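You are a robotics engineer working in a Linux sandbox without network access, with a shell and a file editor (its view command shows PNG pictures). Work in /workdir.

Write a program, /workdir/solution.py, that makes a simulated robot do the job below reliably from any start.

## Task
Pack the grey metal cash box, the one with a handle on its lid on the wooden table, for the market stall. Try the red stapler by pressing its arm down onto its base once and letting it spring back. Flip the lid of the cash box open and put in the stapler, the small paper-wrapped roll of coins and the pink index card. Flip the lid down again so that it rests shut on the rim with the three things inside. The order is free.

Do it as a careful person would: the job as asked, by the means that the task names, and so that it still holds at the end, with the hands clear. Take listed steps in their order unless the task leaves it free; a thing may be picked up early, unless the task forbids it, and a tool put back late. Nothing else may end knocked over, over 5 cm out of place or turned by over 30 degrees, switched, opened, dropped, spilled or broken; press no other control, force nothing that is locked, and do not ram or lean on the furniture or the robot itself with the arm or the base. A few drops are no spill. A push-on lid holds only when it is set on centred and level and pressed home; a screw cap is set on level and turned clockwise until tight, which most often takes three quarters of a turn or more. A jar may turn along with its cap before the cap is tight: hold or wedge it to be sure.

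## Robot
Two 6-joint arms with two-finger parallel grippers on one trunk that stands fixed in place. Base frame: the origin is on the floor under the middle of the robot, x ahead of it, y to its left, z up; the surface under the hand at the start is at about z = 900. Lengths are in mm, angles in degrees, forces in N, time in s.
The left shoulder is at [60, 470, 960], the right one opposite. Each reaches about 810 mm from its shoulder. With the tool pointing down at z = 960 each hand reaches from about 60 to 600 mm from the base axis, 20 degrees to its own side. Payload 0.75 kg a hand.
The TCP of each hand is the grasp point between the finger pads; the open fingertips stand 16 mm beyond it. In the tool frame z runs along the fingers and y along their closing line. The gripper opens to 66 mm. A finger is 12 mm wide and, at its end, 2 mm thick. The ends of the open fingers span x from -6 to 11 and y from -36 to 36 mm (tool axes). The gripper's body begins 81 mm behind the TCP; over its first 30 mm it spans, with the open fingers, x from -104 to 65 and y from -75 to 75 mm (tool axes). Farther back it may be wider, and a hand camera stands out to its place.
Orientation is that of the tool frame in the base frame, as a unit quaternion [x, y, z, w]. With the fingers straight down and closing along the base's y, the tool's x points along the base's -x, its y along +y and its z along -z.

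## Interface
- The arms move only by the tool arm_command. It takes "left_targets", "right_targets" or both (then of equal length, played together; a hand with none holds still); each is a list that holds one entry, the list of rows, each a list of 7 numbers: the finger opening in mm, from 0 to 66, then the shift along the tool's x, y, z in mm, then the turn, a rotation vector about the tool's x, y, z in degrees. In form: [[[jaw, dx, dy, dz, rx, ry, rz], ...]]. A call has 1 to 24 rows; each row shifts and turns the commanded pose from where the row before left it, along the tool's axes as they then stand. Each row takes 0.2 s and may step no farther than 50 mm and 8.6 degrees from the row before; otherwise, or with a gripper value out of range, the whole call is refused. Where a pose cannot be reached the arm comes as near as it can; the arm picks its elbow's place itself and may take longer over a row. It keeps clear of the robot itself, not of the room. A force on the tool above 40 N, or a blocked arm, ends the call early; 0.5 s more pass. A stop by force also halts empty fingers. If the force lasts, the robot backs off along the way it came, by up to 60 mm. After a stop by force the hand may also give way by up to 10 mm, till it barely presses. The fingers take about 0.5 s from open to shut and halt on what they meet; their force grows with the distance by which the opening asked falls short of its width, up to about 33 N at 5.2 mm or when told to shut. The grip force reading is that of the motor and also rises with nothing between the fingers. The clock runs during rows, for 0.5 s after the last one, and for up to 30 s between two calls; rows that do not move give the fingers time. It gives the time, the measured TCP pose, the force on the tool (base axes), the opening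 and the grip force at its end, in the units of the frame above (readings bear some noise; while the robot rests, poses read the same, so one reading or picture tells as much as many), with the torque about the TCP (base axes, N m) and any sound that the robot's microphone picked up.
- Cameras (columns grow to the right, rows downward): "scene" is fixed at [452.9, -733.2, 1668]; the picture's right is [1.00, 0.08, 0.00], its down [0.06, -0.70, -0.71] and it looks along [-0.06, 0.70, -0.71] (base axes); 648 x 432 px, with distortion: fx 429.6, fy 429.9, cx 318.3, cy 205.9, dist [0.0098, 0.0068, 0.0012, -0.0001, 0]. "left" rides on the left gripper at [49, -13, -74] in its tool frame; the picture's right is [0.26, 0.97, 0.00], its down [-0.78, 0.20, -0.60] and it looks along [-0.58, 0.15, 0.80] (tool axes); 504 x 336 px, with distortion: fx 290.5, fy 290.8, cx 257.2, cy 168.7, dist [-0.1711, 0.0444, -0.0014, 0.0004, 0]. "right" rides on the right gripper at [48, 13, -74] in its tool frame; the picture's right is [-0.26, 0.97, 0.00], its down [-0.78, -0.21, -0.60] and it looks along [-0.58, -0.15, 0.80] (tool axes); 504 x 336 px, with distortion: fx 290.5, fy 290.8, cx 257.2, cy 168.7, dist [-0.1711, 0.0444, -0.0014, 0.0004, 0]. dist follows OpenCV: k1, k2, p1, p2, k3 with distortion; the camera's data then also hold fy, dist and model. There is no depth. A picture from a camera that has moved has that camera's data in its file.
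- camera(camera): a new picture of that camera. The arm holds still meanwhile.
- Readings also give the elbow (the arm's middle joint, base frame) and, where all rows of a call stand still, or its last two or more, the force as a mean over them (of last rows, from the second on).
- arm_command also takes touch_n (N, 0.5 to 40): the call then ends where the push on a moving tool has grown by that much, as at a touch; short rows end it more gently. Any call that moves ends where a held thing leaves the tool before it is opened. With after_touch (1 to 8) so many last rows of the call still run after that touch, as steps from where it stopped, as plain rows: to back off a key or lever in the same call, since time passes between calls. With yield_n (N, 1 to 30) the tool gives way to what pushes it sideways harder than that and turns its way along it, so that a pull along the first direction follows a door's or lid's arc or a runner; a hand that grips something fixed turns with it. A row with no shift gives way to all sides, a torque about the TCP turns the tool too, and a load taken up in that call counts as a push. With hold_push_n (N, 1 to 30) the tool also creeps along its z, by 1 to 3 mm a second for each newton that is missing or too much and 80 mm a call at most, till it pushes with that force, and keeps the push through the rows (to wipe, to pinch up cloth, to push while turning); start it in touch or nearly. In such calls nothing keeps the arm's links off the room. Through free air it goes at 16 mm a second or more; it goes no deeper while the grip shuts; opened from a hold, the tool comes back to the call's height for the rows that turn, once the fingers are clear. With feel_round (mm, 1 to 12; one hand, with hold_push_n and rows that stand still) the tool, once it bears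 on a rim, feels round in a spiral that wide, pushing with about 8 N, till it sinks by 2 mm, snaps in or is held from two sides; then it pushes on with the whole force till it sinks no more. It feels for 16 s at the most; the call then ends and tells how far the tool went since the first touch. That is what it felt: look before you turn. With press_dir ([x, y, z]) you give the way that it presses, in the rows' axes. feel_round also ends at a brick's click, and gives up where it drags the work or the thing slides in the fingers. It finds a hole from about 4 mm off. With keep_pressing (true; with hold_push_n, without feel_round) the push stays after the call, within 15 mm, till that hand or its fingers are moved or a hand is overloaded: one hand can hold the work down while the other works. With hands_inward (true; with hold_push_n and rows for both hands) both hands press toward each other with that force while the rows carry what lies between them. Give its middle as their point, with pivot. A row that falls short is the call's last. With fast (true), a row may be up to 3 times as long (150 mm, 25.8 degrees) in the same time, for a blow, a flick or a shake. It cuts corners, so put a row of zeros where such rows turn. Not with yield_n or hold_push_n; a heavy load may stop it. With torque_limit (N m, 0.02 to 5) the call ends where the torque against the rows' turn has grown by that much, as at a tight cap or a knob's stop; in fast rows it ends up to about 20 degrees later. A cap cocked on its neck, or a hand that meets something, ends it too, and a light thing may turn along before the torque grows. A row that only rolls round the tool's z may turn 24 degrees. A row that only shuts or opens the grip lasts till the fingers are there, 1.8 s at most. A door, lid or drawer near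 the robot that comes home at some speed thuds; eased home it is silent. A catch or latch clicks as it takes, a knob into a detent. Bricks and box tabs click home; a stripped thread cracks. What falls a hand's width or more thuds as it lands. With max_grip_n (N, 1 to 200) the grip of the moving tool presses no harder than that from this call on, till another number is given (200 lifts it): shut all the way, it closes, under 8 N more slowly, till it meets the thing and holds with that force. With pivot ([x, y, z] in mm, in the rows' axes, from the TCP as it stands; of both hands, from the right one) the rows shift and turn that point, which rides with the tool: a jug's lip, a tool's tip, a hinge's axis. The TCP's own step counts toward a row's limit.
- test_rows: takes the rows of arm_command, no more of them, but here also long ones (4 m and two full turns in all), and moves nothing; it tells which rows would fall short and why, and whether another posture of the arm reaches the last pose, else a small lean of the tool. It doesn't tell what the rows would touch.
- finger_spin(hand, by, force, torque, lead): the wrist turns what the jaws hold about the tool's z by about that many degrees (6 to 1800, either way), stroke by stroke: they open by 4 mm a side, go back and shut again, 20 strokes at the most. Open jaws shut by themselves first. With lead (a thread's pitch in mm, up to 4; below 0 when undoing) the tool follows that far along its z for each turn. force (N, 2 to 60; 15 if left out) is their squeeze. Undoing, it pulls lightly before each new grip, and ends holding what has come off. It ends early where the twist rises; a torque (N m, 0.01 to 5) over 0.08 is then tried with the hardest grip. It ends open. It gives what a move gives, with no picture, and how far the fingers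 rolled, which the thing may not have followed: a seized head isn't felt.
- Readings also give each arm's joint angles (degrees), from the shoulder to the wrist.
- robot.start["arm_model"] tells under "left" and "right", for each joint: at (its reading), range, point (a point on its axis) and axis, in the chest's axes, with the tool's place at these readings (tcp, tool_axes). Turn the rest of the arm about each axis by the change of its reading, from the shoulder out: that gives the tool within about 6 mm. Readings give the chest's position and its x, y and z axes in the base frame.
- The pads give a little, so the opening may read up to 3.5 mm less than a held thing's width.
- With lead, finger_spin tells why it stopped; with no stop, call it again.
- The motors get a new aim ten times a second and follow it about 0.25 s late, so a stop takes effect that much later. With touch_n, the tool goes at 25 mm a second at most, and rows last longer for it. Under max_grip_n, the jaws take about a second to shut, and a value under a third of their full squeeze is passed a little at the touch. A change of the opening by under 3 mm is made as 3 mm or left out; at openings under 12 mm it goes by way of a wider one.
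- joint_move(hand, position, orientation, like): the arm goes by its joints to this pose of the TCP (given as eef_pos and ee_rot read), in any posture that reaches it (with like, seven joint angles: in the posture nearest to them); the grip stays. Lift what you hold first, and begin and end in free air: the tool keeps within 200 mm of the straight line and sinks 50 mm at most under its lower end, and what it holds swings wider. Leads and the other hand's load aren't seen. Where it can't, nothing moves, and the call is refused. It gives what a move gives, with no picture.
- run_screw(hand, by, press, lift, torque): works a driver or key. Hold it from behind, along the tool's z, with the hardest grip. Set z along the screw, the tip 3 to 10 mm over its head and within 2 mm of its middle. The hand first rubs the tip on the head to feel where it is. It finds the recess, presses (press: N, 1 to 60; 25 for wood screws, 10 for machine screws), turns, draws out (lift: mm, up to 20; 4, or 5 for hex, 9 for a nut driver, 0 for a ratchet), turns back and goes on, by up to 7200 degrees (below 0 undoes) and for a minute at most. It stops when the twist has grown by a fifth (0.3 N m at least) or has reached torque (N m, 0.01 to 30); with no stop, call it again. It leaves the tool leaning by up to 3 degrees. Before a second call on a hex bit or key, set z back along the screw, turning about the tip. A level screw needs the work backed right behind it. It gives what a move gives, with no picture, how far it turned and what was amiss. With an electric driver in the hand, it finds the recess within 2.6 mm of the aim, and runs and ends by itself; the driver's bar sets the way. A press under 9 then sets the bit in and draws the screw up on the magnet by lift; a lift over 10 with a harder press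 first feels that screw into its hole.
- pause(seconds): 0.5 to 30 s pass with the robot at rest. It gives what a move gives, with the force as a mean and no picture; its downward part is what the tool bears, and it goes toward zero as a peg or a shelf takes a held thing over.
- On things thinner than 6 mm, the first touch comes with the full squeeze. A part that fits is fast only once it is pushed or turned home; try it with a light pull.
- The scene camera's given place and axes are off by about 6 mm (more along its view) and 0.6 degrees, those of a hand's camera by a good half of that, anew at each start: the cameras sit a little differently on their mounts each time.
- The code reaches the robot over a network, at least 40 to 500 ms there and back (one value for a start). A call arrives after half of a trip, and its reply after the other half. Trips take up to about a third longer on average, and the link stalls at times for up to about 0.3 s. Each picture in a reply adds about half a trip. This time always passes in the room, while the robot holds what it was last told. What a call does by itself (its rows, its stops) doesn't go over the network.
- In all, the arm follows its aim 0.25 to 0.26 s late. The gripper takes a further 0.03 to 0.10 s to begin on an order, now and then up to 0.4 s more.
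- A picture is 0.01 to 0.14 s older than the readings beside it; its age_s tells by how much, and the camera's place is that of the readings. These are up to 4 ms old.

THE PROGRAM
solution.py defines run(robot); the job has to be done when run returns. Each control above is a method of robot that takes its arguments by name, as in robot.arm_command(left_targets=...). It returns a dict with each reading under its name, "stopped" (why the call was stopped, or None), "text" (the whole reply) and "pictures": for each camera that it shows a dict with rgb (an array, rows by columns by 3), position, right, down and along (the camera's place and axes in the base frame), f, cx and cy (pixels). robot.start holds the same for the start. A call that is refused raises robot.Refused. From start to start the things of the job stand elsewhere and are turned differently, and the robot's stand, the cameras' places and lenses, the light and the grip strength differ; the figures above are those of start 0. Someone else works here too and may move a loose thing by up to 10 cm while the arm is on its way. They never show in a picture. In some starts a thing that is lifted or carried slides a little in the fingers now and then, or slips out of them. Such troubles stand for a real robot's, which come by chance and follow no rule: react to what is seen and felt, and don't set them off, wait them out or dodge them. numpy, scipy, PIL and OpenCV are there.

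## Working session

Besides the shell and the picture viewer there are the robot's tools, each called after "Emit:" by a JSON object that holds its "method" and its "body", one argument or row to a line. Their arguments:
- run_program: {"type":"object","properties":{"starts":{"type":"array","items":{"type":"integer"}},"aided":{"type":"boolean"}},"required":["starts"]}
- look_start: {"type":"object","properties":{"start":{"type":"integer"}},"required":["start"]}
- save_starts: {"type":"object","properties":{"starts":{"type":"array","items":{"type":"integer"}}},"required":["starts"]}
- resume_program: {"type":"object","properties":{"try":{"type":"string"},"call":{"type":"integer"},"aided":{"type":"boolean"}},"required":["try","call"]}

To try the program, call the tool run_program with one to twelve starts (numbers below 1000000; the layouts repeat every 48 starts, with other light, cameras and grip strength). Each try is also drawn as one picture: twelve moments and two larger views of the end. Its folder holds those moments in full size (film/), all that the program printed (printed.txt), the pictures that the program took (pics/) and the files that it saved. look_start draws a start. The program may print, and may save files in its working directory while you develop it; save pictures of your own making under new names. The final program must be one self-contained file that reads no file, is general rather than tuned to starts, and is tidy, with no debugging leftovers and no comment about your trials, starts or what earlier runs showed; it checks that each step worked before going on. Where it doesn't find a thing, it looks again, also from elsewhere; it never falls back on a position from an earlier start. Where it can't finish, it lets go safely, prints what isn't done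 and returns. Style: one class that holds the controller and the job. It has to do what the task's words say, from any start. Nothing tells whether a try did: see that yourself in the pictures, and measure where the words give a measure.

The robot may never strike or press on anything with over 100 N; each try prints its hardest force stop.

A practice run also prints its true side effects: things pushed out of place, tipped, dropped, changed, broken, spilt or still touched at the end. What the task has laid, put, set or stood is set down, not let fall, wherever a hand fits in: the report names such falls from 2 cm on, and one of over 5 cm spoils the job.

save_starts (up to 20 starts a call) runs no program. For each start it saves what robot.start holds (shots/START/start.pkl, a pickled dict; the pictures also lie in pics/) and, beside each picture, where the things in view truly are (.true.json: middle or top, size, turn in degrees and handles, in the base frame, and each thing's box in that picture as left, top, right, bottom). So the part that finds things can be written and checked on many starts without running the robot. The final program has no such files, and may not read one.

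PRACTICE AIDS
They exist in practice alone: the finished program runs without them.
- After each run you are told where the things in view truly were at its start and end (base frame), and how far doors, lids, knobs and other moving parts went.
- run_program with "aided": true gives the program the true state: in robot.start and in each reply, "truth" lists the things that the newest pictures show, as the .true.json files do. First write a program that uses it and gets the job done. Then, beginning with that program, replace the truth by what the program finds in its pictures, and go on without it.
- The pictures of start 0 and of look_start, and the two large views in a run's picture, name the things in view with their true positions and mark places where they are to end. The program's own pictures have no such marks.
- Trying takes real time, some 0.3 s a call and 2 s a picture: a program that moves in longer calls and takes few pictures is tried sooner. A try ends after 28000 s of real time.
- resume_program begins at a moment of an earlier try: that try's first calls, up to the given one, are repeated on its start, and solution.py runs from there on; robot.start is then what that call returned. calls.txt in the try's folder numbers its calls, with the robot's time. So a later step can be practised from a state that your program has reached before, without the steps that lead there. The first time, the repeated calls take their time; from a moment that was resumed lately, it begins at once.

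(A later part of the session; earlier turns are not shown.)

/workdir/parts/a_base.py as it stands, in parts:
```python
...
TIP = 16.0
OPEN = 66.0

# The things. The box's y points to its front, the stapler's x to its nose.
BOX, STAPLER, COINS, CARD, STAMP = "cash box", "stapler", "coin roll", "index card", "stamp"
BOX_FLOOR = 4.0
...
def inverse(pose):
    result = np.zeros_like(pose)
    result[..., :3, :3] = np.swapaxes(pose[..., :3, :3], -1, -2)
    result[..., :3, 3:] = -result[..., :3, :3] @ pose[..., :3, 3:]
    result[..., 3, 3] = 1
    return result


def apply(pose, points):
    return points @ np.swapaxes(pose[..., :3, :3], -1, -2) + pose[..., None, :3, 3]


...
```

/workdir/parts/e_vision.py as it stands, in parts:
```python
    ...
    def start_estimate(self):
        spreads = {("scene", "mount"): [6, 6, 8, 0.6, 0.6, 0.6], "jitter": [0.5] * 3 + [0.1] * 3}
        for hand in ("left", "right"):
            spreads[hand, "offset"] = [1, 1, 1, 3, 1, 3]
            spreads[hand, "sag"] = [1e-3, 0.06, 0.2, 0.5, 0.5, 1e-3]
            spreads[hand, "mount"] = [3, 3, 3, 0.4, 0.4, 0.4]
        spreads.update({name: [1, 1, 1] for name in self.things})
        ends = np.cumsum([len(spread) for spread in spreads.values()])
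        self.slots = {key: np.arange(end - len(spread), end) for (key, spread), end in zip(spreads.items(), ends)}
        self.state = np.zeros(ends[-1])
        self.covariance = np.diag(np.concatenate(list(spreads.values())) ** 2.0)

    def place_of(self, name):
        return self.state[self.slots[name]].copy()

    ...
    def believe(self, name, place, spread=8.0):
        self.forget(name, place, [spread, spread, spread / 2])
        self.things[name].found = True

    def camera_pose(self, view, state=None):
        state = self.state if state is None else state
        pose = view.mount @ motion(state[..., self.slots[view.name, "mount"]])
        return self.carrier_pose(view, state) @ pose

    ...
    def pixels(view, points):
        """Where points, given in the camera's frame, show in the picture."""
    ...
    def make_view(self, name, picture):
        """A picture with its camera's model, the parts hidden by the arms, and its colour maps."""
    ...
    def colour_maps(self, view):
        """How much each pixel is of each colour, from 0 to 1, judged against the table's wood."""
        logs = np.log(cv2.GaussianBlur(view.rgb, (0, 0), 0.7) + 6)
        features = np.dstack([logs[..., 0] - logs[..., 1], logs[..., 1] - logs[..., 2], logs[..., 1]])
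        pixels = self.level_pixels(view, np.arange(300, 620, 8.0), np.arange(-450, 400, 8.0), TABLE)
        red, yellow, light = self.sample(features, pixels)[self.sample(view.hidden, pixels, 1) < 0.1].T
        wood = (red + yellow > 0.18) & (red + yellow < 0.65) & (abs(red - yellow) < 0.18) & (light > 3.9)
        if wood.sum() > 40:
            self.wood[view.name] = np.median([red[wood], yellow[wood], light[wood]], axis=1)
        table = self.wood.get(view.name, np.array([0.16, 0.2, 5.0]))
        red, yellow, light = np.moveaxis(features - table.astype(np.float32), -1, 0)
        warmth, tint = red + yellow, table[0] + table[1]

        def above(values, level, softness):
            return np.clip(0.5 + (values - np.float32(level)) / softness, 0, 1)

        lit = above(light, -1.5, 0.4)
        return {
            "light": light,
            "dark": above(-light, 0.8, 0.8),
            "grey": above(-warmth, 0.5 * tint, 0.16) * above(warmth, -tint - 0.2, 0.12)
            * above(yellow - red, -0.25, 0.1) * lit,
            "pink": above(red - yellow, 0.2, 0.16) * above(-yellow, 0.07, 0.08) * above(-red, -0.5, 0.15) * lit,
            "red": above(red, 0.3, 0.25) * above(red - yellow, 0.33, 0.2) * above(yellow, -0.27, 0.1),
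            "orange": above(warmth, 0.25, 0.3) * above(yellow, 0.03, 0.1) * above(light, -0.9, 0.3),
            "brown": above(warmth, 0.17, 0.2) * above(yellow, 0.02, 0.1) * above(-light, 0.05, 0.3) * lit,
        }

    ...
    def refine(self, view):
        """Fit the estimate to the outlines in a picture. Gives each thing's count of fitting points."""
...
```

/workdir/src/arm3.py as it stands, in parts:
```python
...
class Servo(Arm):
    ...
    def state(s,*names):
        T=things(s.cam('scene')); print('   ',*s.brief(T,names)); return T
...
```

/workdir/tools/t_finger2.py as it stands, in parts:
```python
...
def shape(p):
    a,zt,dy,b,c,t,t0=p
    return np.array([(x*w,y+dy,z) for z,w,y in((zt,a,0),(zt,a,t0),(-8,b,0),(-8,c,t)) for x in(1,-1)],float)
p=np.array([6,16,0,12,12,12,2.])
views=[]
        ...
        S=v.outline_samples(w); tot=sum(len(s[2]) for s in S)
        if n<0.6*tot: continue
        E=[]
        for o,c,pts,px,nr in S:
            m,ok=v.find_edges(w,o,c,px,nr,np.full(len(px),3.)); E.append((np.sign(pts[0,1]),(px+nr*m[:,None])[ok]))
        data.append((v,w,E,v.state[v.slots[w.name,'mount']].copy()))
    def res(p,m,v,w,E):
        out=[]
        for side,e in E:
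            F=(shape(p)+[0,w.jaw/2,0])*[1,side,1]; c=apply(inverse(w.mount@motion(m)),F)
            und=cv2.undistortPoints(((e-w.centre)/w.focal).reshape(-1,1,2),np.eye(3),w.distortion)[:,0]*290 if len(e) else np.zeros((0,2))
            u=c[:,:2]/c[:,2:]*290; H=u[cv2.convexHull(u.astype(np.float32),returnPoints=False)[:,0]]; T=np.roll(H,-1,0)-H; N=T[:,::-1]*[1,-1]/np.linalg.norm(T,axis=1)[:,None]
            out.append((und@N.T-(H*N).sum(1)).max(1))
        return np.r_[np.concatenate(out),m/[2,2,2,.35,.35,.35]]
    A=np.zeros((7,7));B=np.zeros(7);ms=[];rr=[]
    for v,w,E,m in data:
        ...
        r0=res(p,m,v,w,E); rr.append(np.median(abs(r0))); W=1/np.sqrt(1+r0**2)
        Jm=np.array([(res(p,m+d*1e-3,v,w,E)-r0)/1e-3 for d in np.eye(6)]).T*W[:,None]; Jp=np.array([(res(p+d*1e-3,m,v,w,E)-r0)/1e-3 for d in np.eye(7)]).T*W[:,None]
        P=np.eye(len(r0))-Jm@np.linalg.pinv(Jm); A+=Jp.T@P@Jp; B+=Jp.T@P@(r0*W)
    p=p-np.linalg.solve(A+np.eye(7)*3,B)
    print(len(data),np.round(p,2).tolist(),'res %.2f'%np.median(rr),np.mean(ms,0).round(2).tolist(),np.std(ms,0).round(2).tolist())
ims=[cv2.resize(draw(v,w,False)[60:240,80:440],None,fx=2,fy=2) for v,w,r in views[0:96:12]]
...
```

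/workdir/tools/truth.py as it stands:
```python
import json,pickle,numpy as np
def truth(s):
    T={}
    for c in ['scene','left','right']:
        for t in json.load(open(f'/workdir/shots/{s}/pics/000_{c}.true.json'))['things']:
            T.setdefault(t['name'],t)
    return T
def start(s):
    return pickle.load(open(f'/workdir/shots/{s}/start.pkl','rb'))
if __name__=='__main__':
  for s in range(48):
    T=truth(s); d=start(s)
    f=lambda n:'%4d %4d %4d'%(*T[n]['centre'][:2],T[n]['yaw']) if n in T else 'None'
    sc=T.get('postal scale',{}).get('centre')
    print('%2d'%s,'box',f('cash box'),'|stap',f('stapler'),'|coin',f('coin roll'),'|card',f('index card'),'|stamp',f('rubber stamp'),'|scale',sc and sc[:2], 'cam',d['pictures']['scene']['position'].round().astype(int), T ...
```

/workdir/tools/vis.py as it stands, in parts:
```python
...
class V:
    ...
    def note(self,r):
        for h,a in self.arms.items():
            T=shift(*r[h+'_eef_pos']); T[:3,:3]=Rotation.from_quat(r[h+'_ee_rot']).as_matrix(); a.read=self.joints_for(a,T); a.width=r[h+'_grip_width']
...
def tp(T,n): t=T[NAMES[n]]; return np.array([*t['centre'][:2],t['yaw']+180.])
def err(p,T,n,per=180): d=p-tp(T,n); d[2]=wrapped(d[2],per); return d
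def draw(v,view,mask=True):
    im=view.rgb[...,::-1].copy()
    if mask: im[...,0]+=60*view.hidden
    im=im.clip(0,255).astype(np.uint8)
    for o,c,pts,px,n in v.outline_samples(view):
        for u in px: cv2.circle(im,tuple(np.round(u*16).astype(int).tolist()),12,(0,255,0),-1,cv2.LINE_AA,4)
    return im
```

View /workdir/view/v.png

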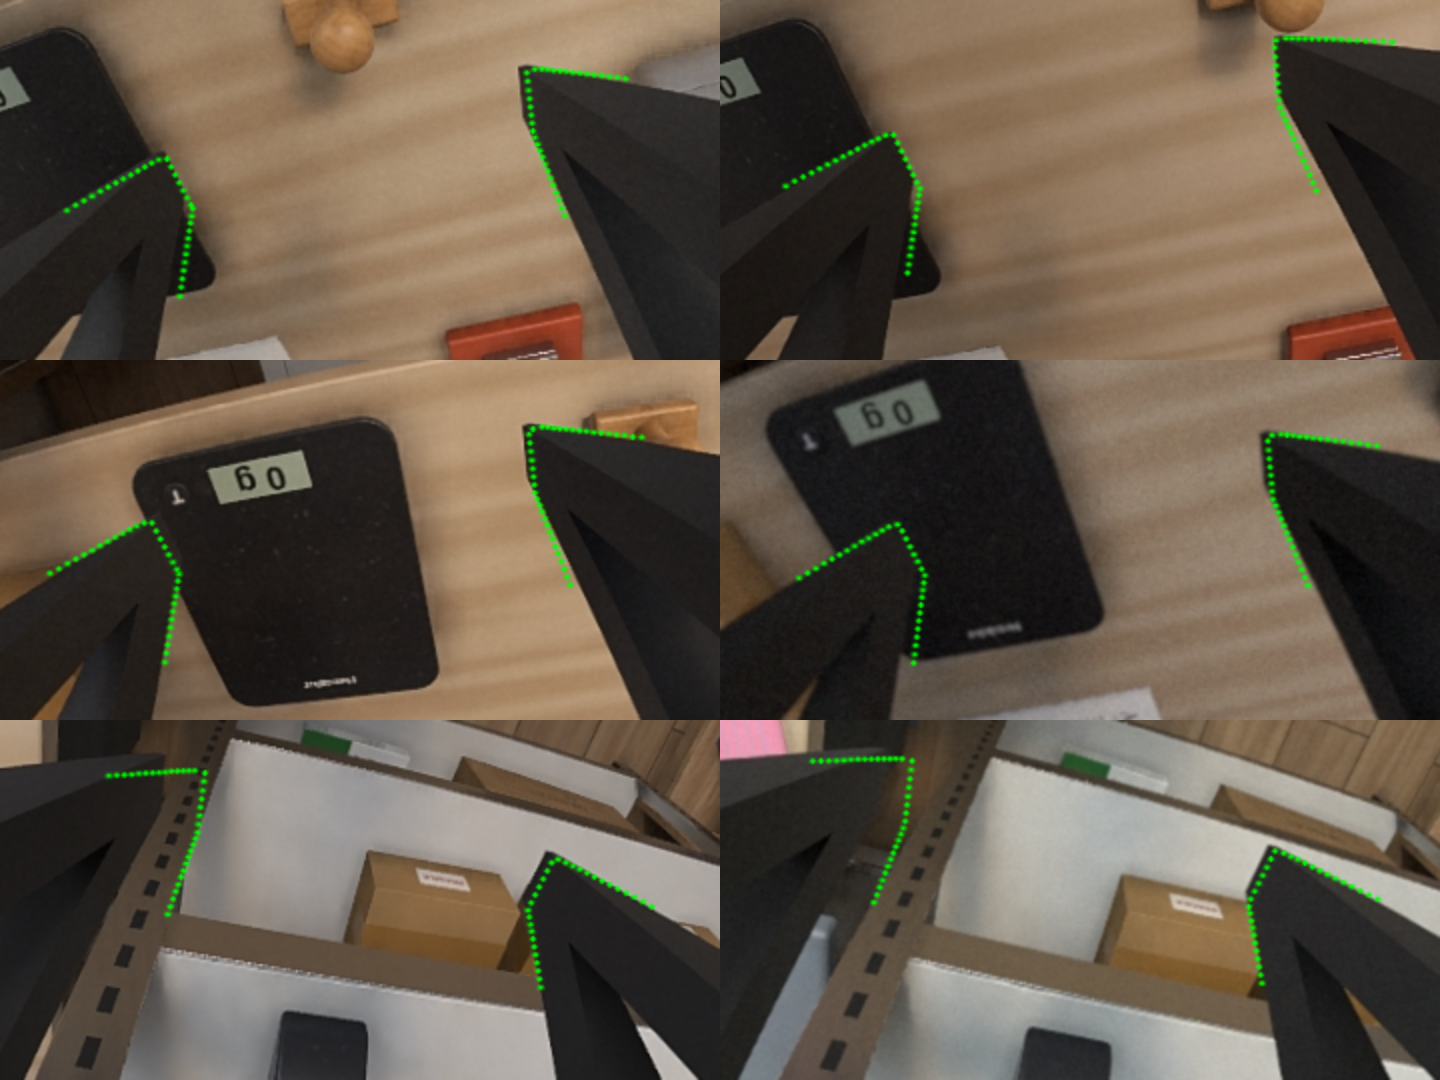

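```bash
cd /workdir; sed -i 's/"dark": above(-light, 0.8, 0.8)/"dark": above(-light, 0.85, 0.4)/' parts/e_vision.py; cd tools; python3 - <<'E'
s=open('t_finger2.py').read()
s=s.replace("        if n<0.6*tot: continue\n","")
s=s.replace("        data.append(","        if sum(len(e) for _,e in E)<(.75 if it==0 else .85)*tot: continue\n        data.append(")
open('t_finger2.py','w').write(s)
E
time python3 t_finger2.py
```

```text
[ 48.8  12.1 -73.5] [0.2 0.2 0.3] [ 47.7 -12.8 -74.3] [0.3 0.2 0.4]
42 [5.49, 17.64, 0.55, 10.63, 11.42, 10.97, 1.76] res 1.06 [-0.19, -1.46, 3.37, -1.03, 0.1, -0.06] [2.23, 1.83, 3.82, 0.46, 0.82, 0.3]
36 [5.16, 18.52, 0.7, 9.91, 11.39, 10.32, 1.47] res 0.52 [0.09, 0.51, 1.89, -0.06, -0.22, -0.07] [1.69, 1.85, 4.65, 0.12, 0.58, 0.24]
36 [5.13, 18.99, 0.82, 9.71, 11.76, 9.56, 1.42] res 0.17 [0.39, 1.0, 1.27, 0.08, -0.37, -0.13] [1.55, 1.79, 4.71, 0.15, 0.84, 0.31]
36 [5.16, 19.31, 0.93, 9.69, 12.05, 9.04, 1.34] res 0.17 [0.45, 0.89, 1.08, 0.09, -0.4, -0.16] [1.57, 1.74, 4.73, 0.18, 0.88, 0.35]
36 [5.17, 19.54, 1.01, 9.72, 12.23, 8.75, 1.32] res 0.18 [0.47, 0.76, 0.97, 0.08, -0.41, -0.18] [1.57, 1.72, 4.75, 0.2, 0.88, 0.37]
real	0m25.433s
user	0m27.330s
sys	0m1.107s
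```

```bash
cd /workdir/tools; cat >> t_finger2.py <<'E'
for (v,w,E,m),x in zip(data,ms): print(w.name[0],x.round(1),end=' ')
ims=[cv2.resize(draw(v,w,False)[60:240,80:440],None,fx=1.3,fy=1.3) for v,w,E,m in data[::3]]
cv2.imwrite('/workdir/view/v.png',np.vstack([np.hstack(ims[i:i+3]) for i in range(0,12,3)]))
E
python3 t_finger2.py | tail -1
```

```text
r [ 0.4 -1.4  1.6  0.2  1.3  0.2] r [ 0.8 -0.9 -8.9  0.6  1.1  0.5] r [-2.9  3.5  4.9 -0.2  0.4  0.2] r [-0.6 -0.4  5.5  0.2  1.2  0.4] r [-2.4  1.   1.1  0.1  0.4  0.4] r [ 1.3  4.5 -0.2 -0.   1.4  0.7] r [-1.2  1.5  1.5  0.   0.8  0.3] r [ 0.9  2.2 -4.5  0.2  0.7  0.3] r [ 0.4 -2.3  5.4  0.3  1.2  0.1] l [ 1.  -0.   1.4  0.1 -0.8  0.2] l [ 0.3  2.4 -7.2  0.1 -0.5 -0.6] l [ 1.   2.1  1.4 -0.1 -0.9 -0.4] l [ 1.3 -1.8  0.8  0.3 -0.5 -0.3] l [ 0.5  1.6  7.4 -0.1 -0.9 -0.6] l [-0.2 -1.5  0.5  0.6 -0.8 -0.4] l [-1.6  0.3 -1.3  0.  -1.5 -0.4] l [ 0.8 -1.8  2.8  0.3 -1.  -0.4] l [ 0.2  0.1  0.8  0.2 -1.  -0.5] l [ 0.3 -0.3  1.8  0.1 -1.5 -0.2] l [ 3.8  1.9 -3.4 -0.  -0.1 -0.6] l [-0.9  3.4  8.6 -0.3 -1.4 -0.9] l [-1.3 -0.4 -1.3  0.1 -1.8 -0.2] l [ 1.2  0.6 11.7 -0.4 -1.1 -0.4] l [ 2.1  1.8  2.5 -0.  -0.4 -0.2] l [ 1.   0.6 -1.   0.  -0.8 -0.1] l [-2.1  0.4 -0.3  0.1 -0.8 -0.6] l [-0.5  4.2  7.2 -0.3 -1.2 -0.4] l [ 1.8  1.   8.3 -0.  -0.8 -0.4] l [ 2.3  0.8 -3.4  0.1 -0.3 -0.5] l [-0.8  1.7 -0.1  0.1 -1.2 -0.1] l [-0.1 -0.9  1.3  0.1 -1.2 -0.1] l [ 1.9 -1.8  7.1  0.2 -0.7 -0.2] l [ 0.5  1.4 -3.6  0.1 -0.6  0.1] l [ 4.   0.3 -2.7  0.1 -0.1 -0.3] l [ 3.4  3.  -1.   0.1 -0.3 -0.5] l [-0.1  1.  -9.7  0.  -0.8 -0.6] 
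```

View /workdir/view/v.png

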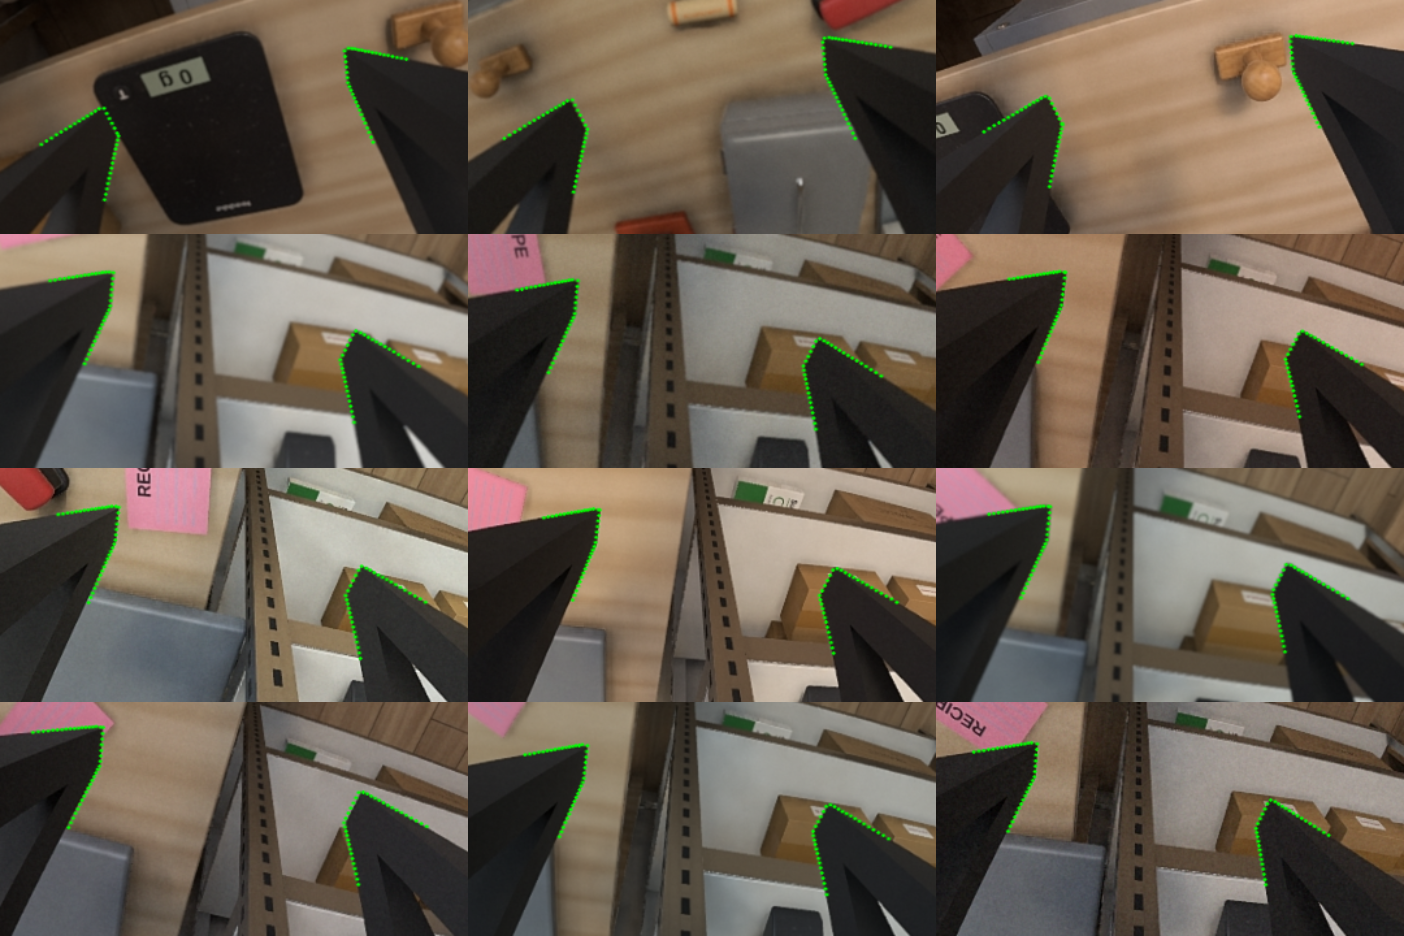

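```bash
cd /workdir/tools; cat > t_ref.py <<'E'
import vis,sys
from vis import *
vis.FINGER=np.array([(x*w,y+1.0,z) for z,w,y in((19.5,5.2,0),(19.5,5.2,1.3),(-8,9.7,0),(-8,12.2,8.8)) for x in(1,-1)],float)
def load(run):
    log=pickle.load(open(f'/workdir/runs/{run}/log.pkl','rb')); s=int(run.split('start')[1]); return [e for e in log if e.get('tag')=='cam'],s
if __name__=='__main__':
  for run in sys.argv[2:]:
    L,s=load(run); T=truth(s); r=start(s); v=V(r); mode=sys.argv[1]
    w=v.make_view('scene',r['pictures']['scene'])
    for n in (BOX,STAPLER,CARD,COINS):
        v.believe(n,tp(T,n)+([4,-4,2] if 't' not in mode else 0),8 if 't' not in mode else .5)
    print(run,len(L),v.refine(w)); ims=[]
    for i,e in enumerate(L):
        v.note(e['last']); c=e['cam']; w=v.make_view(c,e['r']['pictures'][c])
        if 'f' not in mode: w.jaw=0
        t0=time.time(); k=v.refine(w); ims.append(draw(v,w))
        if 'v' in mode: print(i,c,{str(a)[:4]:b for a,b in k.items()},*[err(v.place_of(n),T,n) for n in (BOX,STAPLER,CARD)],'%.2f'%(time.time()-t0))
    sd=np.sqrt(np.diag(v.covariance))
    for k,sl in v.slots.items():
        if k!='jitter' and k[0] in('left','right'): print(k,v.state[sl].round(2).tolist(),sd[sl].round(2).tolist())
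    print(*[err(v.place_of(n),T,n) for n in (BOX,STAPLER,CARD)])
    from mm import mm; mm(ims[:12],cols=4,scale=.7)
E
python3 t_ref.py fv 007_start6;  python3 t_ref.py t 006_start3 007_start6 007_start40; python3 t_ref.py tf 006_start3 007_start6 007_start40 | grep mount; python3 t_ref.py f 007_start6 >/dev/null
```

```text
007_start6 3 {'index card': 39, 'cash box': 77, 'stapler': 37}
0 right {'None': 59, 'cash': 29} [6.5 1.1 0.4] [3.7 0.5 0.3] [ 2.9 -2.   0.1] 0.08
1 right {'None': 54, 'cash': 20} [6.  1.1 0.5] [3.1 0.4 0.4] [ 2.2 -2.2  0.1] 0.06
2 right {'None': 42, 'cash': 22} [6.3 2.6 0.6] [3.2 1.6 0.4] [ 2.2 -0.9  0.2] 0.05
('left', 'offset') [0.0, 0.0, 0.0, 0.0, 0.0, 0.0] [1.0, 1.0, 1.0, 3.0, 1.0, 3.0]
('left', 'sag') [0.0, 0.0, 0.0, 0.0, 0.0, 0.0] [0.0, 0.06, 0.2, 0.5, 0.5, 0.0]
('left', 'mount') [0.0, 0.0, 0.0, 0.0, 0.0, 0.0] [3.0, 3.0, 3.0, 0.4, 0.4, 0.4]
('right', 'offset') [-1.22, 0.55, -0.01, -0.08, 0.36, 2.77] [0.45, 0.6, 0.69, 0.68, 0.56, 0.88]
('right', 'sag') [0.0, 0.07, 0.03, 0.05, 0.08, 0.0] [0.0, 0.05, 0.17, 0.5, 0.5, 0.0]
('right', 'mount') [4.79, 2.64, 6.58, -0.45, 0.13, 0.23] [0.69, 0.57, 0.52, 0.34, 0.36, 0.2]
[6.3 2.6 0.6] [3.2 1.6 0.4] [ 2.2 -0.9  0.2]
006_start3 54 {'cash box': 65, 'stapler': 40, 'index card': 27}
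('left', 'offset') [-1.53, 0.53, -0.22, 4.35, -0.08, 0.1] [0.05, 0.23, 0.47, 0.06, 0.1, 0.4]
('left', 'sag') [0.0, -0.01, 0.04, -0.2, 0.09, 0.0] [0.0, 0.02, 0.1, 0.2, 0.26, 0.0]
('left', 'mount') [0.36, 0.51, -0.6, -0.1, -0.02, 0.01] [0.43, 0.38, 0.66, 0.06, 0.24, 0.32]
('right', 'offset') [0.61, 0.24, -0.03, -2.0, -0.21, 3.09] [0.04, 0.2, 0.51, 0.05, 0.12, 0.4]
('right', 'sag') [0.0, -0.02, 0.09, -0.09, -0.11, 0.0] [0.0, 0.01, 0.11, 0.18, 0.29, 0.0]
('right', 'mount') [2.57, -5.57, -1.41, -0.44, -0.04, -0.02] [0.5, 0.42, 0.73, 0.06, 0.24, 0.32]
[ 0.3 -0.7 -0.2] [-0.8  0.5  0.2] [-0.   0.4 -0.2]
007_start6 3 {'cash box': 77, 'stapler': 34, 'index card': 40}
('left', 'offset') [0.0, 0.0, 0.0, 0.0, 0.0, 0.0] [1.0, 1.0, 1.0, 3.0, 1.0, 3.0]
('left', 'sag') [0.0, 0.0, 0.0, 0.0, 0.0, 0.0] [0.0, 0.06, 0.2, 0.5, 0.5, 0.0]
('left', 'mount') [0.0, 0.0, 0.0, 0.0, 0.0, 0.0] [3.0, 3.0, 3.0, 0.4, 0.4, 0.4]
('right', 'offset') [-1.12, 0.67, -0.14, -0.19, 0.21, 3.02] [0.3, 0.61, 0.68, 0.69, 0.59, 0.84]
('right', 'sag') [0.0, 0.04, 0.01, -0.01, 0.01, 0.0] [0.0, 0.05, 0.16, 0.5, 0.49, 0.0]
('right', 'mount') [1.63, -0.78, 0.93, -0.17, -0.12, -0.07] [2.11, 2.75, 2.33, 0.37, 0.38, 0.39]
[ 0.1 -0.1  0.1] [-0.   0.2 -0. ] [-0.1 -0.1 -0. ]
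007_start40 5 {'cash box': 54, 'stapler': 18, 'index card': 15}
('left', 'offset') [-0.79, 0.01, -0.1, 1.47, -0.24, 2.45] [0.37, 0.52, 0.71, 0.7, 0.53, 0.77]
('left', 'sag') [0.0, 0.0, -0.03, -0.01, -0.01, 0.0] [0.0, 0.06, 0.16, 0.5, 0.5, 0.0]
('left', 'mount') [0.81, -1.86, -2.51, -0.06, 0.02, 0.05] [1.33, 1.95, 2.15, 0.34, 0.33, 0.36]
('right', 'offset') [0.63, -0.34, -0.1, 0.38, -1.03, 0.81] [0.26, 0.6, 0.67, 0.57, 0.54, 0.72]
('right', 'sag') [0.0, -0.0, -0.04, 0.03, 0.07, 0.0] [0.0, 0.05, 0.16, 0.49, 0.5, 0.0]
('right', 'mount') [1.51, -1.14, -2.36, 0.02, 0.1, 0.06] [2.49, 2.75, 2.2, 0.34, 0.38, 0.39]
[ 0.3 -0.1  0. ] [-0.2 -0.  -0.2] [-0.   0.1  0. ]
('left', 'mount') [-1.02, 2.7, 1.6, 0.26, 0.12, 0.05] [0.17, 0.12, 0.18, 0.05, 0.08, 0.08]
('right', 'mount') [3.52, -2.63, 1.37, 0.06, -0.22, -0.06] [0.21, 0.12, 0.19, 0.04, 0.1, 0.1]
('left', 'mount') [0.0, 0.0, 0.0, 0.0, 0.0, 0.0] [3.0, 3.0, 3.0, 0.4, 0.4, 0.4]
('right', 'mount') [4.77, 2.58, 6.44, -0.53, 0.13, 0.22] [0.68, 0.56, 0.54, 0.33, 0.35, 0.2]
('left', 'mount') [-0.4, 1.85, -4.02, 0.08, 0.13, 0.04] [0.66, 0.57, 0.77, 0.28, 0.3, 0.24]
('right', 'mount') [-1.08, 4.15, 5.21, -0.26, 0.04, 0.34] [0.71, 0.57, 0.52, 0.32, 0.37, 0.23]
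```

View /workdir/view/v.png

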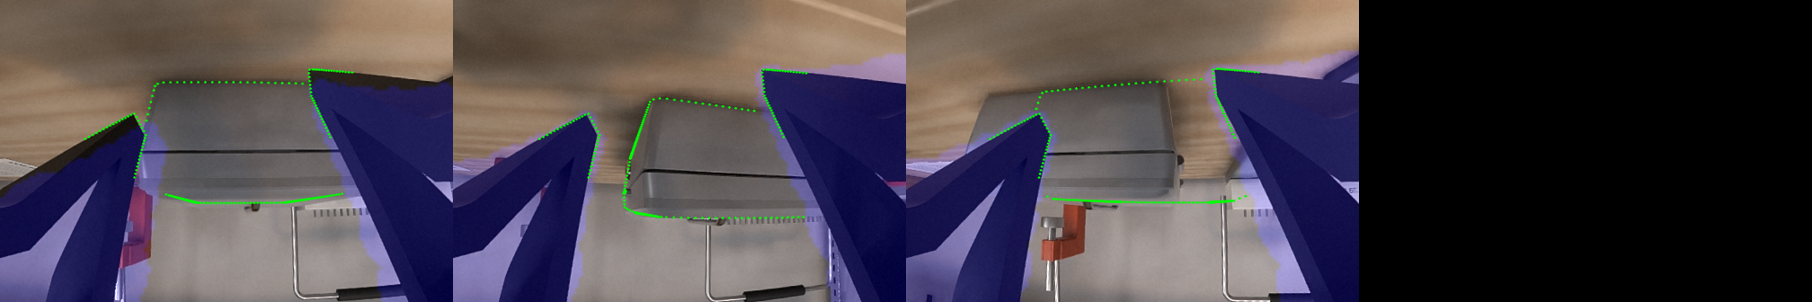

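```bash
cd /workdir/tools; python3 - <<'E'
s=open('t_finger2.py').read()
s=s.replace("a,zt,dy,b,c,t,t0=p","a,zt,dy,b,c,t,t0,x0,x1,dy1=p")
s=s.replace("[(x*w,y+dy,z) for z,w,y in((zt,a,0),(zt,a,t0),(-8,b,0),(-8,c,t)) for x in(1,-1)]","[(x*w+o,y+dy,z) for z,w,y,o in((zt,a,0,x0),(zt,a,t0,x0),(-8,b,dy1,x1),(-8,c,t,x1)) for x in(1,-1)]")
s=s.replace("p=np.array([6,16,0,12,12,12,2.])","p=np.array([5.1,17,0.5,9.5,11,9,1.4,2,2,0])")
s=s.replace("np.zeros((7,7));B=np.zeros(7)","np.zeros((10,10));B=np.zeros(10)").replace("np.eye(7)*3","np.eye(10)*.3").replace("np.eye(7)","np.eye(10)").replace("m/[2,2,2,.35,.35,.35]","m/[2,2,4.5,.35,.35,.35]")
s=s.replace("np.mean(ms,0).round(2).tolist()","(np.array(ms)*[[1 if d[1].name=='right' else -1,1,1,1,1 if d[1].name=='right' else -1,1 if d[1].name=='right' else -1] for d in data]).mean(0).round(2).tolist()")
s=s[:s.index('ims=[')]
open('t_finger2.py','w').write(s)
E
python3 t_finger2.py
```

```text
[ 48.8  12.1 -73.5] [0.2 0.2 0.3] [ 47.7 -12.8 -74.3] [0.3 0.2 0.4]
47 [4.89, 14.46, -0.61, 10.25, 11.38, 10.28, 1.58, 3.27, 1.63, 1.63] res 0.20 [-0.59, 0.63, -0.67, 0.24, 0.57, 0.23] [1.53, 1.79, 4.7, 0.19, 0.65, 0.29]
35 [4.8, 13.37, -1.1, 9.98, 11.3, 10.44, 1.58, 3.88, 1.82, 1.85] res 0.10 [0.21, 0.14, 0.12, 0.03, 0.06, 0.11] [1.99, 1.83, 4.62, 0.09, 0.12, 0.22]
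35 [4.76, 12.7, -1.35, 9.63, 11.25, 10.17, 1.6, 4.32, 2.12, 1.82] res 0.09 [0.09, 0.15, 0.5, 0.0, 0.01, 0.05] [1.92, 1.9, 4.58, 0.08, 0.09, 0.22]
36 [4.72, 12.06, -1.63, 9.27, 11.18, 9.94, 1.57, 4.72, 2.41, 1.77] res 0.09 [0.02, 0.12, 0.32, 0.0, -0.0, 0.05] [1.88, 1.87, 4.57, 0.08, 0.08, 0.22]
36 [4.69, 11.48, -1.85, 8.92, 11.1, 9.67, 1.54, 5.05, 2.67, 1.7] res 0.10 [-0.08, 0.05, 0.4, 0.0, -0.01, 0.05] [1.87, 1.85, 4.54, 0.08, 0.08, 0.22]
```

```bash
cd /workdir/tools; sed -i 's/np.eye(10)\*.3/np.diag([.3,1e6,1e6]+[.3]*7)/; s/p=np.array(\[5.1,17,0.5,9.5,11,9,1.4,2,2,0\])/p=np.array([5.0,16,0,10.5,11.3,10.4,1.6,2.3,1,1.8])/' t_finger2.py; python3 t_finger2.py | tail -2
```

```text
36 [4.96, 16.0, -0.0, 11.19, 11.88, 11.56, 1.66, 2.81, 0.89, 2.09] res 0.09 [0.54, -0.05, -0.01, 0.01, 0.01, 0.08] [2.09, 1.87, 4.8, 0.09, 0.1, 0.22]
36 [4.96, 16.0, -0.0, 11.18, 11.89, 11.59, 1.66, 2.85, 0.91, 2.09] res 0.09 [0.52, -0.1, -0.05, 0.01, 0.01, 0.08] [2.09, 1.87, 4.8, 0.09, 0.1, 0.22]
```

```bash
cd /workdir; python3 - <<'E'
import re
s=open('parts/a_base.py').read()
s=s.replace('OPEN = 66.0\n','''OPEN = 66.0
FINGER = np.array([(x, y, z) for xs, y, z in (((-2.2, 7.8), 0, 16), ((-2.2, 7.8), 1.7, 16),
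                                              ((-10.3, 12.1), 2.1, -8), ((-11, 12.8), 11.6, -8)) for x in xs])
''')
open('parts/a_base.py','w').write(s)
s=open('tools/vis.py').read(); s=re.sub(r'FINGER=.*\n','',s); open('tools/vis.py','w').write(s)
s=open('tools/t_ref.py').read(); s=re.sub(r'vis.FINGER=.*\n','',s); open('tools/t_ref.py','w').write(s)
s=open('parts/e_vision.py').read().replace('[6, 6, 8, 0.6, 0.6, 0.6]','[5, 5, 10, 0.6, 0.6, 0.6]').replace('[3, 3, 3, 0.4, 0.4, 0.4]','[2.3, 2.3, 5, 0.35, 0.35, 0.35]'); open('parts/e_vision.py','w').write(s)
E
cd tools; python3 t_ref.py tf 006_start3; python3 -c "
from truth import *
for k,v in truth(3).items(): print(k,{a:b for a,b in v.items() if a not in('name','box')})"; cat ../exp/e7.py; grep -v '^$' ../runs/010_start3/printed.txt | cut -c1-220 | head -30
```

```text
006_start3 54 {'stapler': 40, 'cash box': 66, 'index card': 27}
('left', 'offset') [-1.54, 0.13, -0.1, 4.39, -0.2, -0.02] [0.05, 0.19, 0.47, 0.06, 0.1, 0.12]
('left', 'sag') [0.0, 0.02, 0.09, -0.19, -0.19, 0.0] [0.0, 0.02, 0.1, 0.13, 0.23, 0.0]
('left', 'mount') [-0.31, 1.79, 0.32, 0.08, 0.01, 0.08] [0.16, 0.12, 0.18, 0.05, 0.08, 0.08]
('right', 'offset') [0.61, -0.07, 0.01, -1.94, -0.27, 3.21] [0.04, 0.15, 0.51, 0.05, 0.12, 0.14]
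('right', 'sag') [0.0, -0.0, 0.14, -0.23, -0.48, 0.0] [0.0, 0.01, 0.11, 0.15, 0.28, 0.0]
('right', 'mount') [2.61, -3.43, -0.03, -0.13, -0.02, -0.14] [0.2, 0.12, 0.19, 0.04, 0.09, 0.09]
[ 0.4 -0.4 -0.2] [-0.6  0.6  0.2] [ 0.2  0.3 -0.2]
stapler arm {'centre': [422.0, 94.0, 941.0], 'handles': [[381.0, 96.0, 956.0]], 'moves': 'turns', 'axis': [-0.04, -1.0, 0.0], 'pivot': [480.0, 91.0, 924.0], 'now': -0.0, 'shut_open': [0.0, 9.0]}
cash box lid {'centre': [558.0, -80.0, 976.0], 'handles': [[473.0, -80.0, 960.0]], 'moves': 'turns', 'axis': [0.0, 1.0, 0.0], 'pivot': [646.0, -80.0, 954.0], 'now': -0.0, 'shut_open': [0.0, 105.0]}
stapler {'centre': [421.0, 94.0, 916.0], 'size': [150.0, 38.0, 32.0], 'yaw': -3.0, 'tilt': 0, 'foot_top_z': [900.0, 932.0]}
cash box {'centre': [560.0, -80.0, 926.0], 'size': [250.0, 168.0, 53.0], 'yaw': -90.0, 'tilt': 0, 'foot_top_z': [900.0, 953.0]}
coin roll {'centre': [449.0, -129.0, 912.0], 'size': [70.0, 27.0, 25.0], 'yaw': -90.0, 'tilt': 0, 'foot_top_z': [900.0, 925.0]}
index card {'centre': [460.0, 256.0, 901.0], 'size': [127.0, 76.0, 2.0], 'yaw': 44.0, 'tilt': 0, 'foot_top_z': [900.0, 902.0]}
rubber stamp {'centre': [400.0, -330.0, 939.0], 'size': [62.0, 32.0, 78.0], 'yaw': 90.0, 'tilt': 0, 'foot_top_z': [900.0, 978.0], 'handles': [[400.0, -330.0, 961.0]]}
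postal scale tare button {'centre': [384.0, -615.0, 919.0], 'handles': [[384.0, -615.0, 921.0]], 'moves': 'slides', 'axis': [0.0, 0.0, -1.0], 'now': -0.0, 'shut_open': [0.0, 2.0]}
postal scale {'centre': [470.0, -560.0, 909.0], 'size': [170.0, 220.0, 18.0], 'yaw': -90.0, 'tilt': 0, 'foot_top_z': [900.0, 918.0]}
microwave door {'centre': [56.0, -658.0, 1001.0], 'handles': [[-104.0, -606.0, 1001.0]], 'moves': 'turns', 'axis': [0.0, 0.0, -1.0], 'pivot': [243.0, -644.0, 995.0], 'now': 0.0, 'shut_open': [0.0, 100.0]}
outgoing parcel {'centre': [500.0, -800.0, 934.0], 'size': [158.0, 148.0, 68.0], 'yaw': 90.0, 'tilt': 0, 'foot_top_z': [900.0, 968.0]}
def run(robot):
    watchdog(1500)
    log=[]; L=('cash box lid','cash box')
    try:
        A=Servo(robot,'right',log,CAL3['right']); A.cam('scene')
        R=frame([0,.707,-.707],[-1,0,0]); g=np.array([560,-112,982.+18.5]); piv=np.array([646,0,954.])
        A.swing(g+[0,-20,50],R,jaw=20); A.to(g+[0,0,10]); A.settle(); A.say('over handle')
        A.to(g-[0,0,5],learn=False,step=5); A.say('on lid'); A.grip(0); A.say('pinch',*L); A.cam(); p0=A.true()[0]
        for i in range(1,7):
            A.to(p0+[1.2*i,0,4*i],learn=False); A.say('lift',*L); print(np.degrees(A.enc()-A.c))
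            if A.r['stopped']: break
        A.grip(25); A.say('let go',*L); A.rows([],hold=3); A.say('wait',*L)
        A.by([-20,-40,60]); A.jm(*fk('right',A.enc())); A.goal=A.now()
        T=A.state(*L); piv=np.array(T['cash box lid']['pivot'],float); piv[1]-=22; yaw=T['cash box']['yaw']+90
        def hook(th,rad,up,el,az=15,jaw=50):
            R=aim(az+yaw,90-el,-90); tip=piv+rz(np.radians(yaw))@ry(np.radians(th))@[-rad,0,up]
            s=np.sign(R[2,1]); return tip-16*R[:,2]+s*R[:,1]*jaw/2,R
        A.swing(*hook(0,240,60,30),jaw=50); A.to(*hook(0,190,-6,25)); A.settle(); A.say('front',*L); A.cam()
        A.to(*hook(0,171,-6,25),step=5,learn=False); A.say('wall',*L); A.cam()
        for th,rad in ((2,171),(4,171),(6,171),(9,171),(12,165),(16,158),(25,158)):
            A.to(*hook(th,rad,-3,25),learn=False); A.say('up%d'%th,*L); print(np.degrees(A.enc()-A.c))
        A.cam()
        A.to(*hook(18,158,-3,25),learn=False); A.say('back',*L)
        for th in (30,40,50,60,70,76,82,88,94):
            A.to(*hook(th,158,-3,25),learn=False); A.say('up%d'%th,*L)
        A.by([-80,-30,0]); A.say('out',*L); A.cam(); A.cam('scene')
    finally:
        pickle.dump(log,open('log.pkl','wb'))
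0 [-0.2 -0.1  0.1] F [-12.2, -3.9, -2.7] dq [-0.   0.2  0.7  0.5 -0.3 -0.8] 9.0  lid -0.0 [560.0, -80.0, 927.0] 0 
1 [-1.  -0.7  0.1] F [-19.1, -6.6, -6.9] dq [-0.   0.4  0.8  0.3 -0.1 -0.7] 8.7  lid -0.0 [559.0, -81.0, 927.0] 0 
2 [-1.3 -0.9  0.2] F [-22.3, -8.0, -9.4] dq [ 0.   0.8  0.9 -0.1  0.2 -0.5] 8.7  lid 0.0 [559.0, -81.0, 927.0] 0 
3 [-1.4 -0.9  1. ] F [-23.9, -10.0, -10.8] dq [ 0.   1.   1.1 -0.1  0.2 -0.5] 8.7  lid 0.1 [559.0, -81.0, 927.0] 0 
STOP rows stopped in row 1 (right hand): the held thing left the tool; the commanded pose is now the measured one
4 [ 0.3 -0.6  8.6] F [-3.2, -0.2, -2.4] dq [-0.   1.   0.8  0.1  0.3 -0. ] 0.0  lid -0.0 [561.0, -81.0, 927.0] 0 stopped in row 1 (right hand): the held thing left the tool;
open [-0.4 -0.5  8.7] F [-5.2, -0.9, -2.5] dq [-0.   1.   0.8  0.2  0.4 -0. ] 30.1  lid -0.0 [561.0, -81.0, 927.0] 0 
wait [-0.4 -0.5  8.7] F [-5.2, -1.5, -1.7] dq [-0.   1.   0.8  0.3  0.4 -0. ] 30.1  lid -0.0 [561.0, -81.0, 927.0] 0 
```

```bash
cd /workdir/tools; cat > t_handle.py <<'E'
from t_ref import *
L,s=load('006_start3'); T=truth(s); v=V(start(s)); c=[]
for e in L:
    v.note(e['last']); w=v.make_view(e['cam'],e['r']['pictures'][e['cam']])
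    p=apply(inverse(v.camera_pose(w)),np.array([[560,-80,985.]])); u=v.pixels(w,p)[0]
    if 70<u[0]<434 and 50<u[1]<286 and w.hidden[int(u[1]),int(u[0])]<.5: c.append((p[0,2],w,u))
c.sort(key=lambda a:a[0]); ims=[]
for d,w,u in c[:8]:
    k=d/50; ims.append(cv2.warpAffine(w.rgb[...,::-1],np.array([[k*.8,0,220-k*.8*u[0]],[0,k*.8,150-k*.8*u[1]]]),(440,300),flags=cv2.INTER_CUBIC).clip(0,255).astype(np.uint8))
cv2.imwrite('/workdir/view/v.png',np.vstack([np.hstack(ims[:4]),np.hstack(ims[4:8])]))
E
python3 t_handle.py
```

```text
(no output)
```

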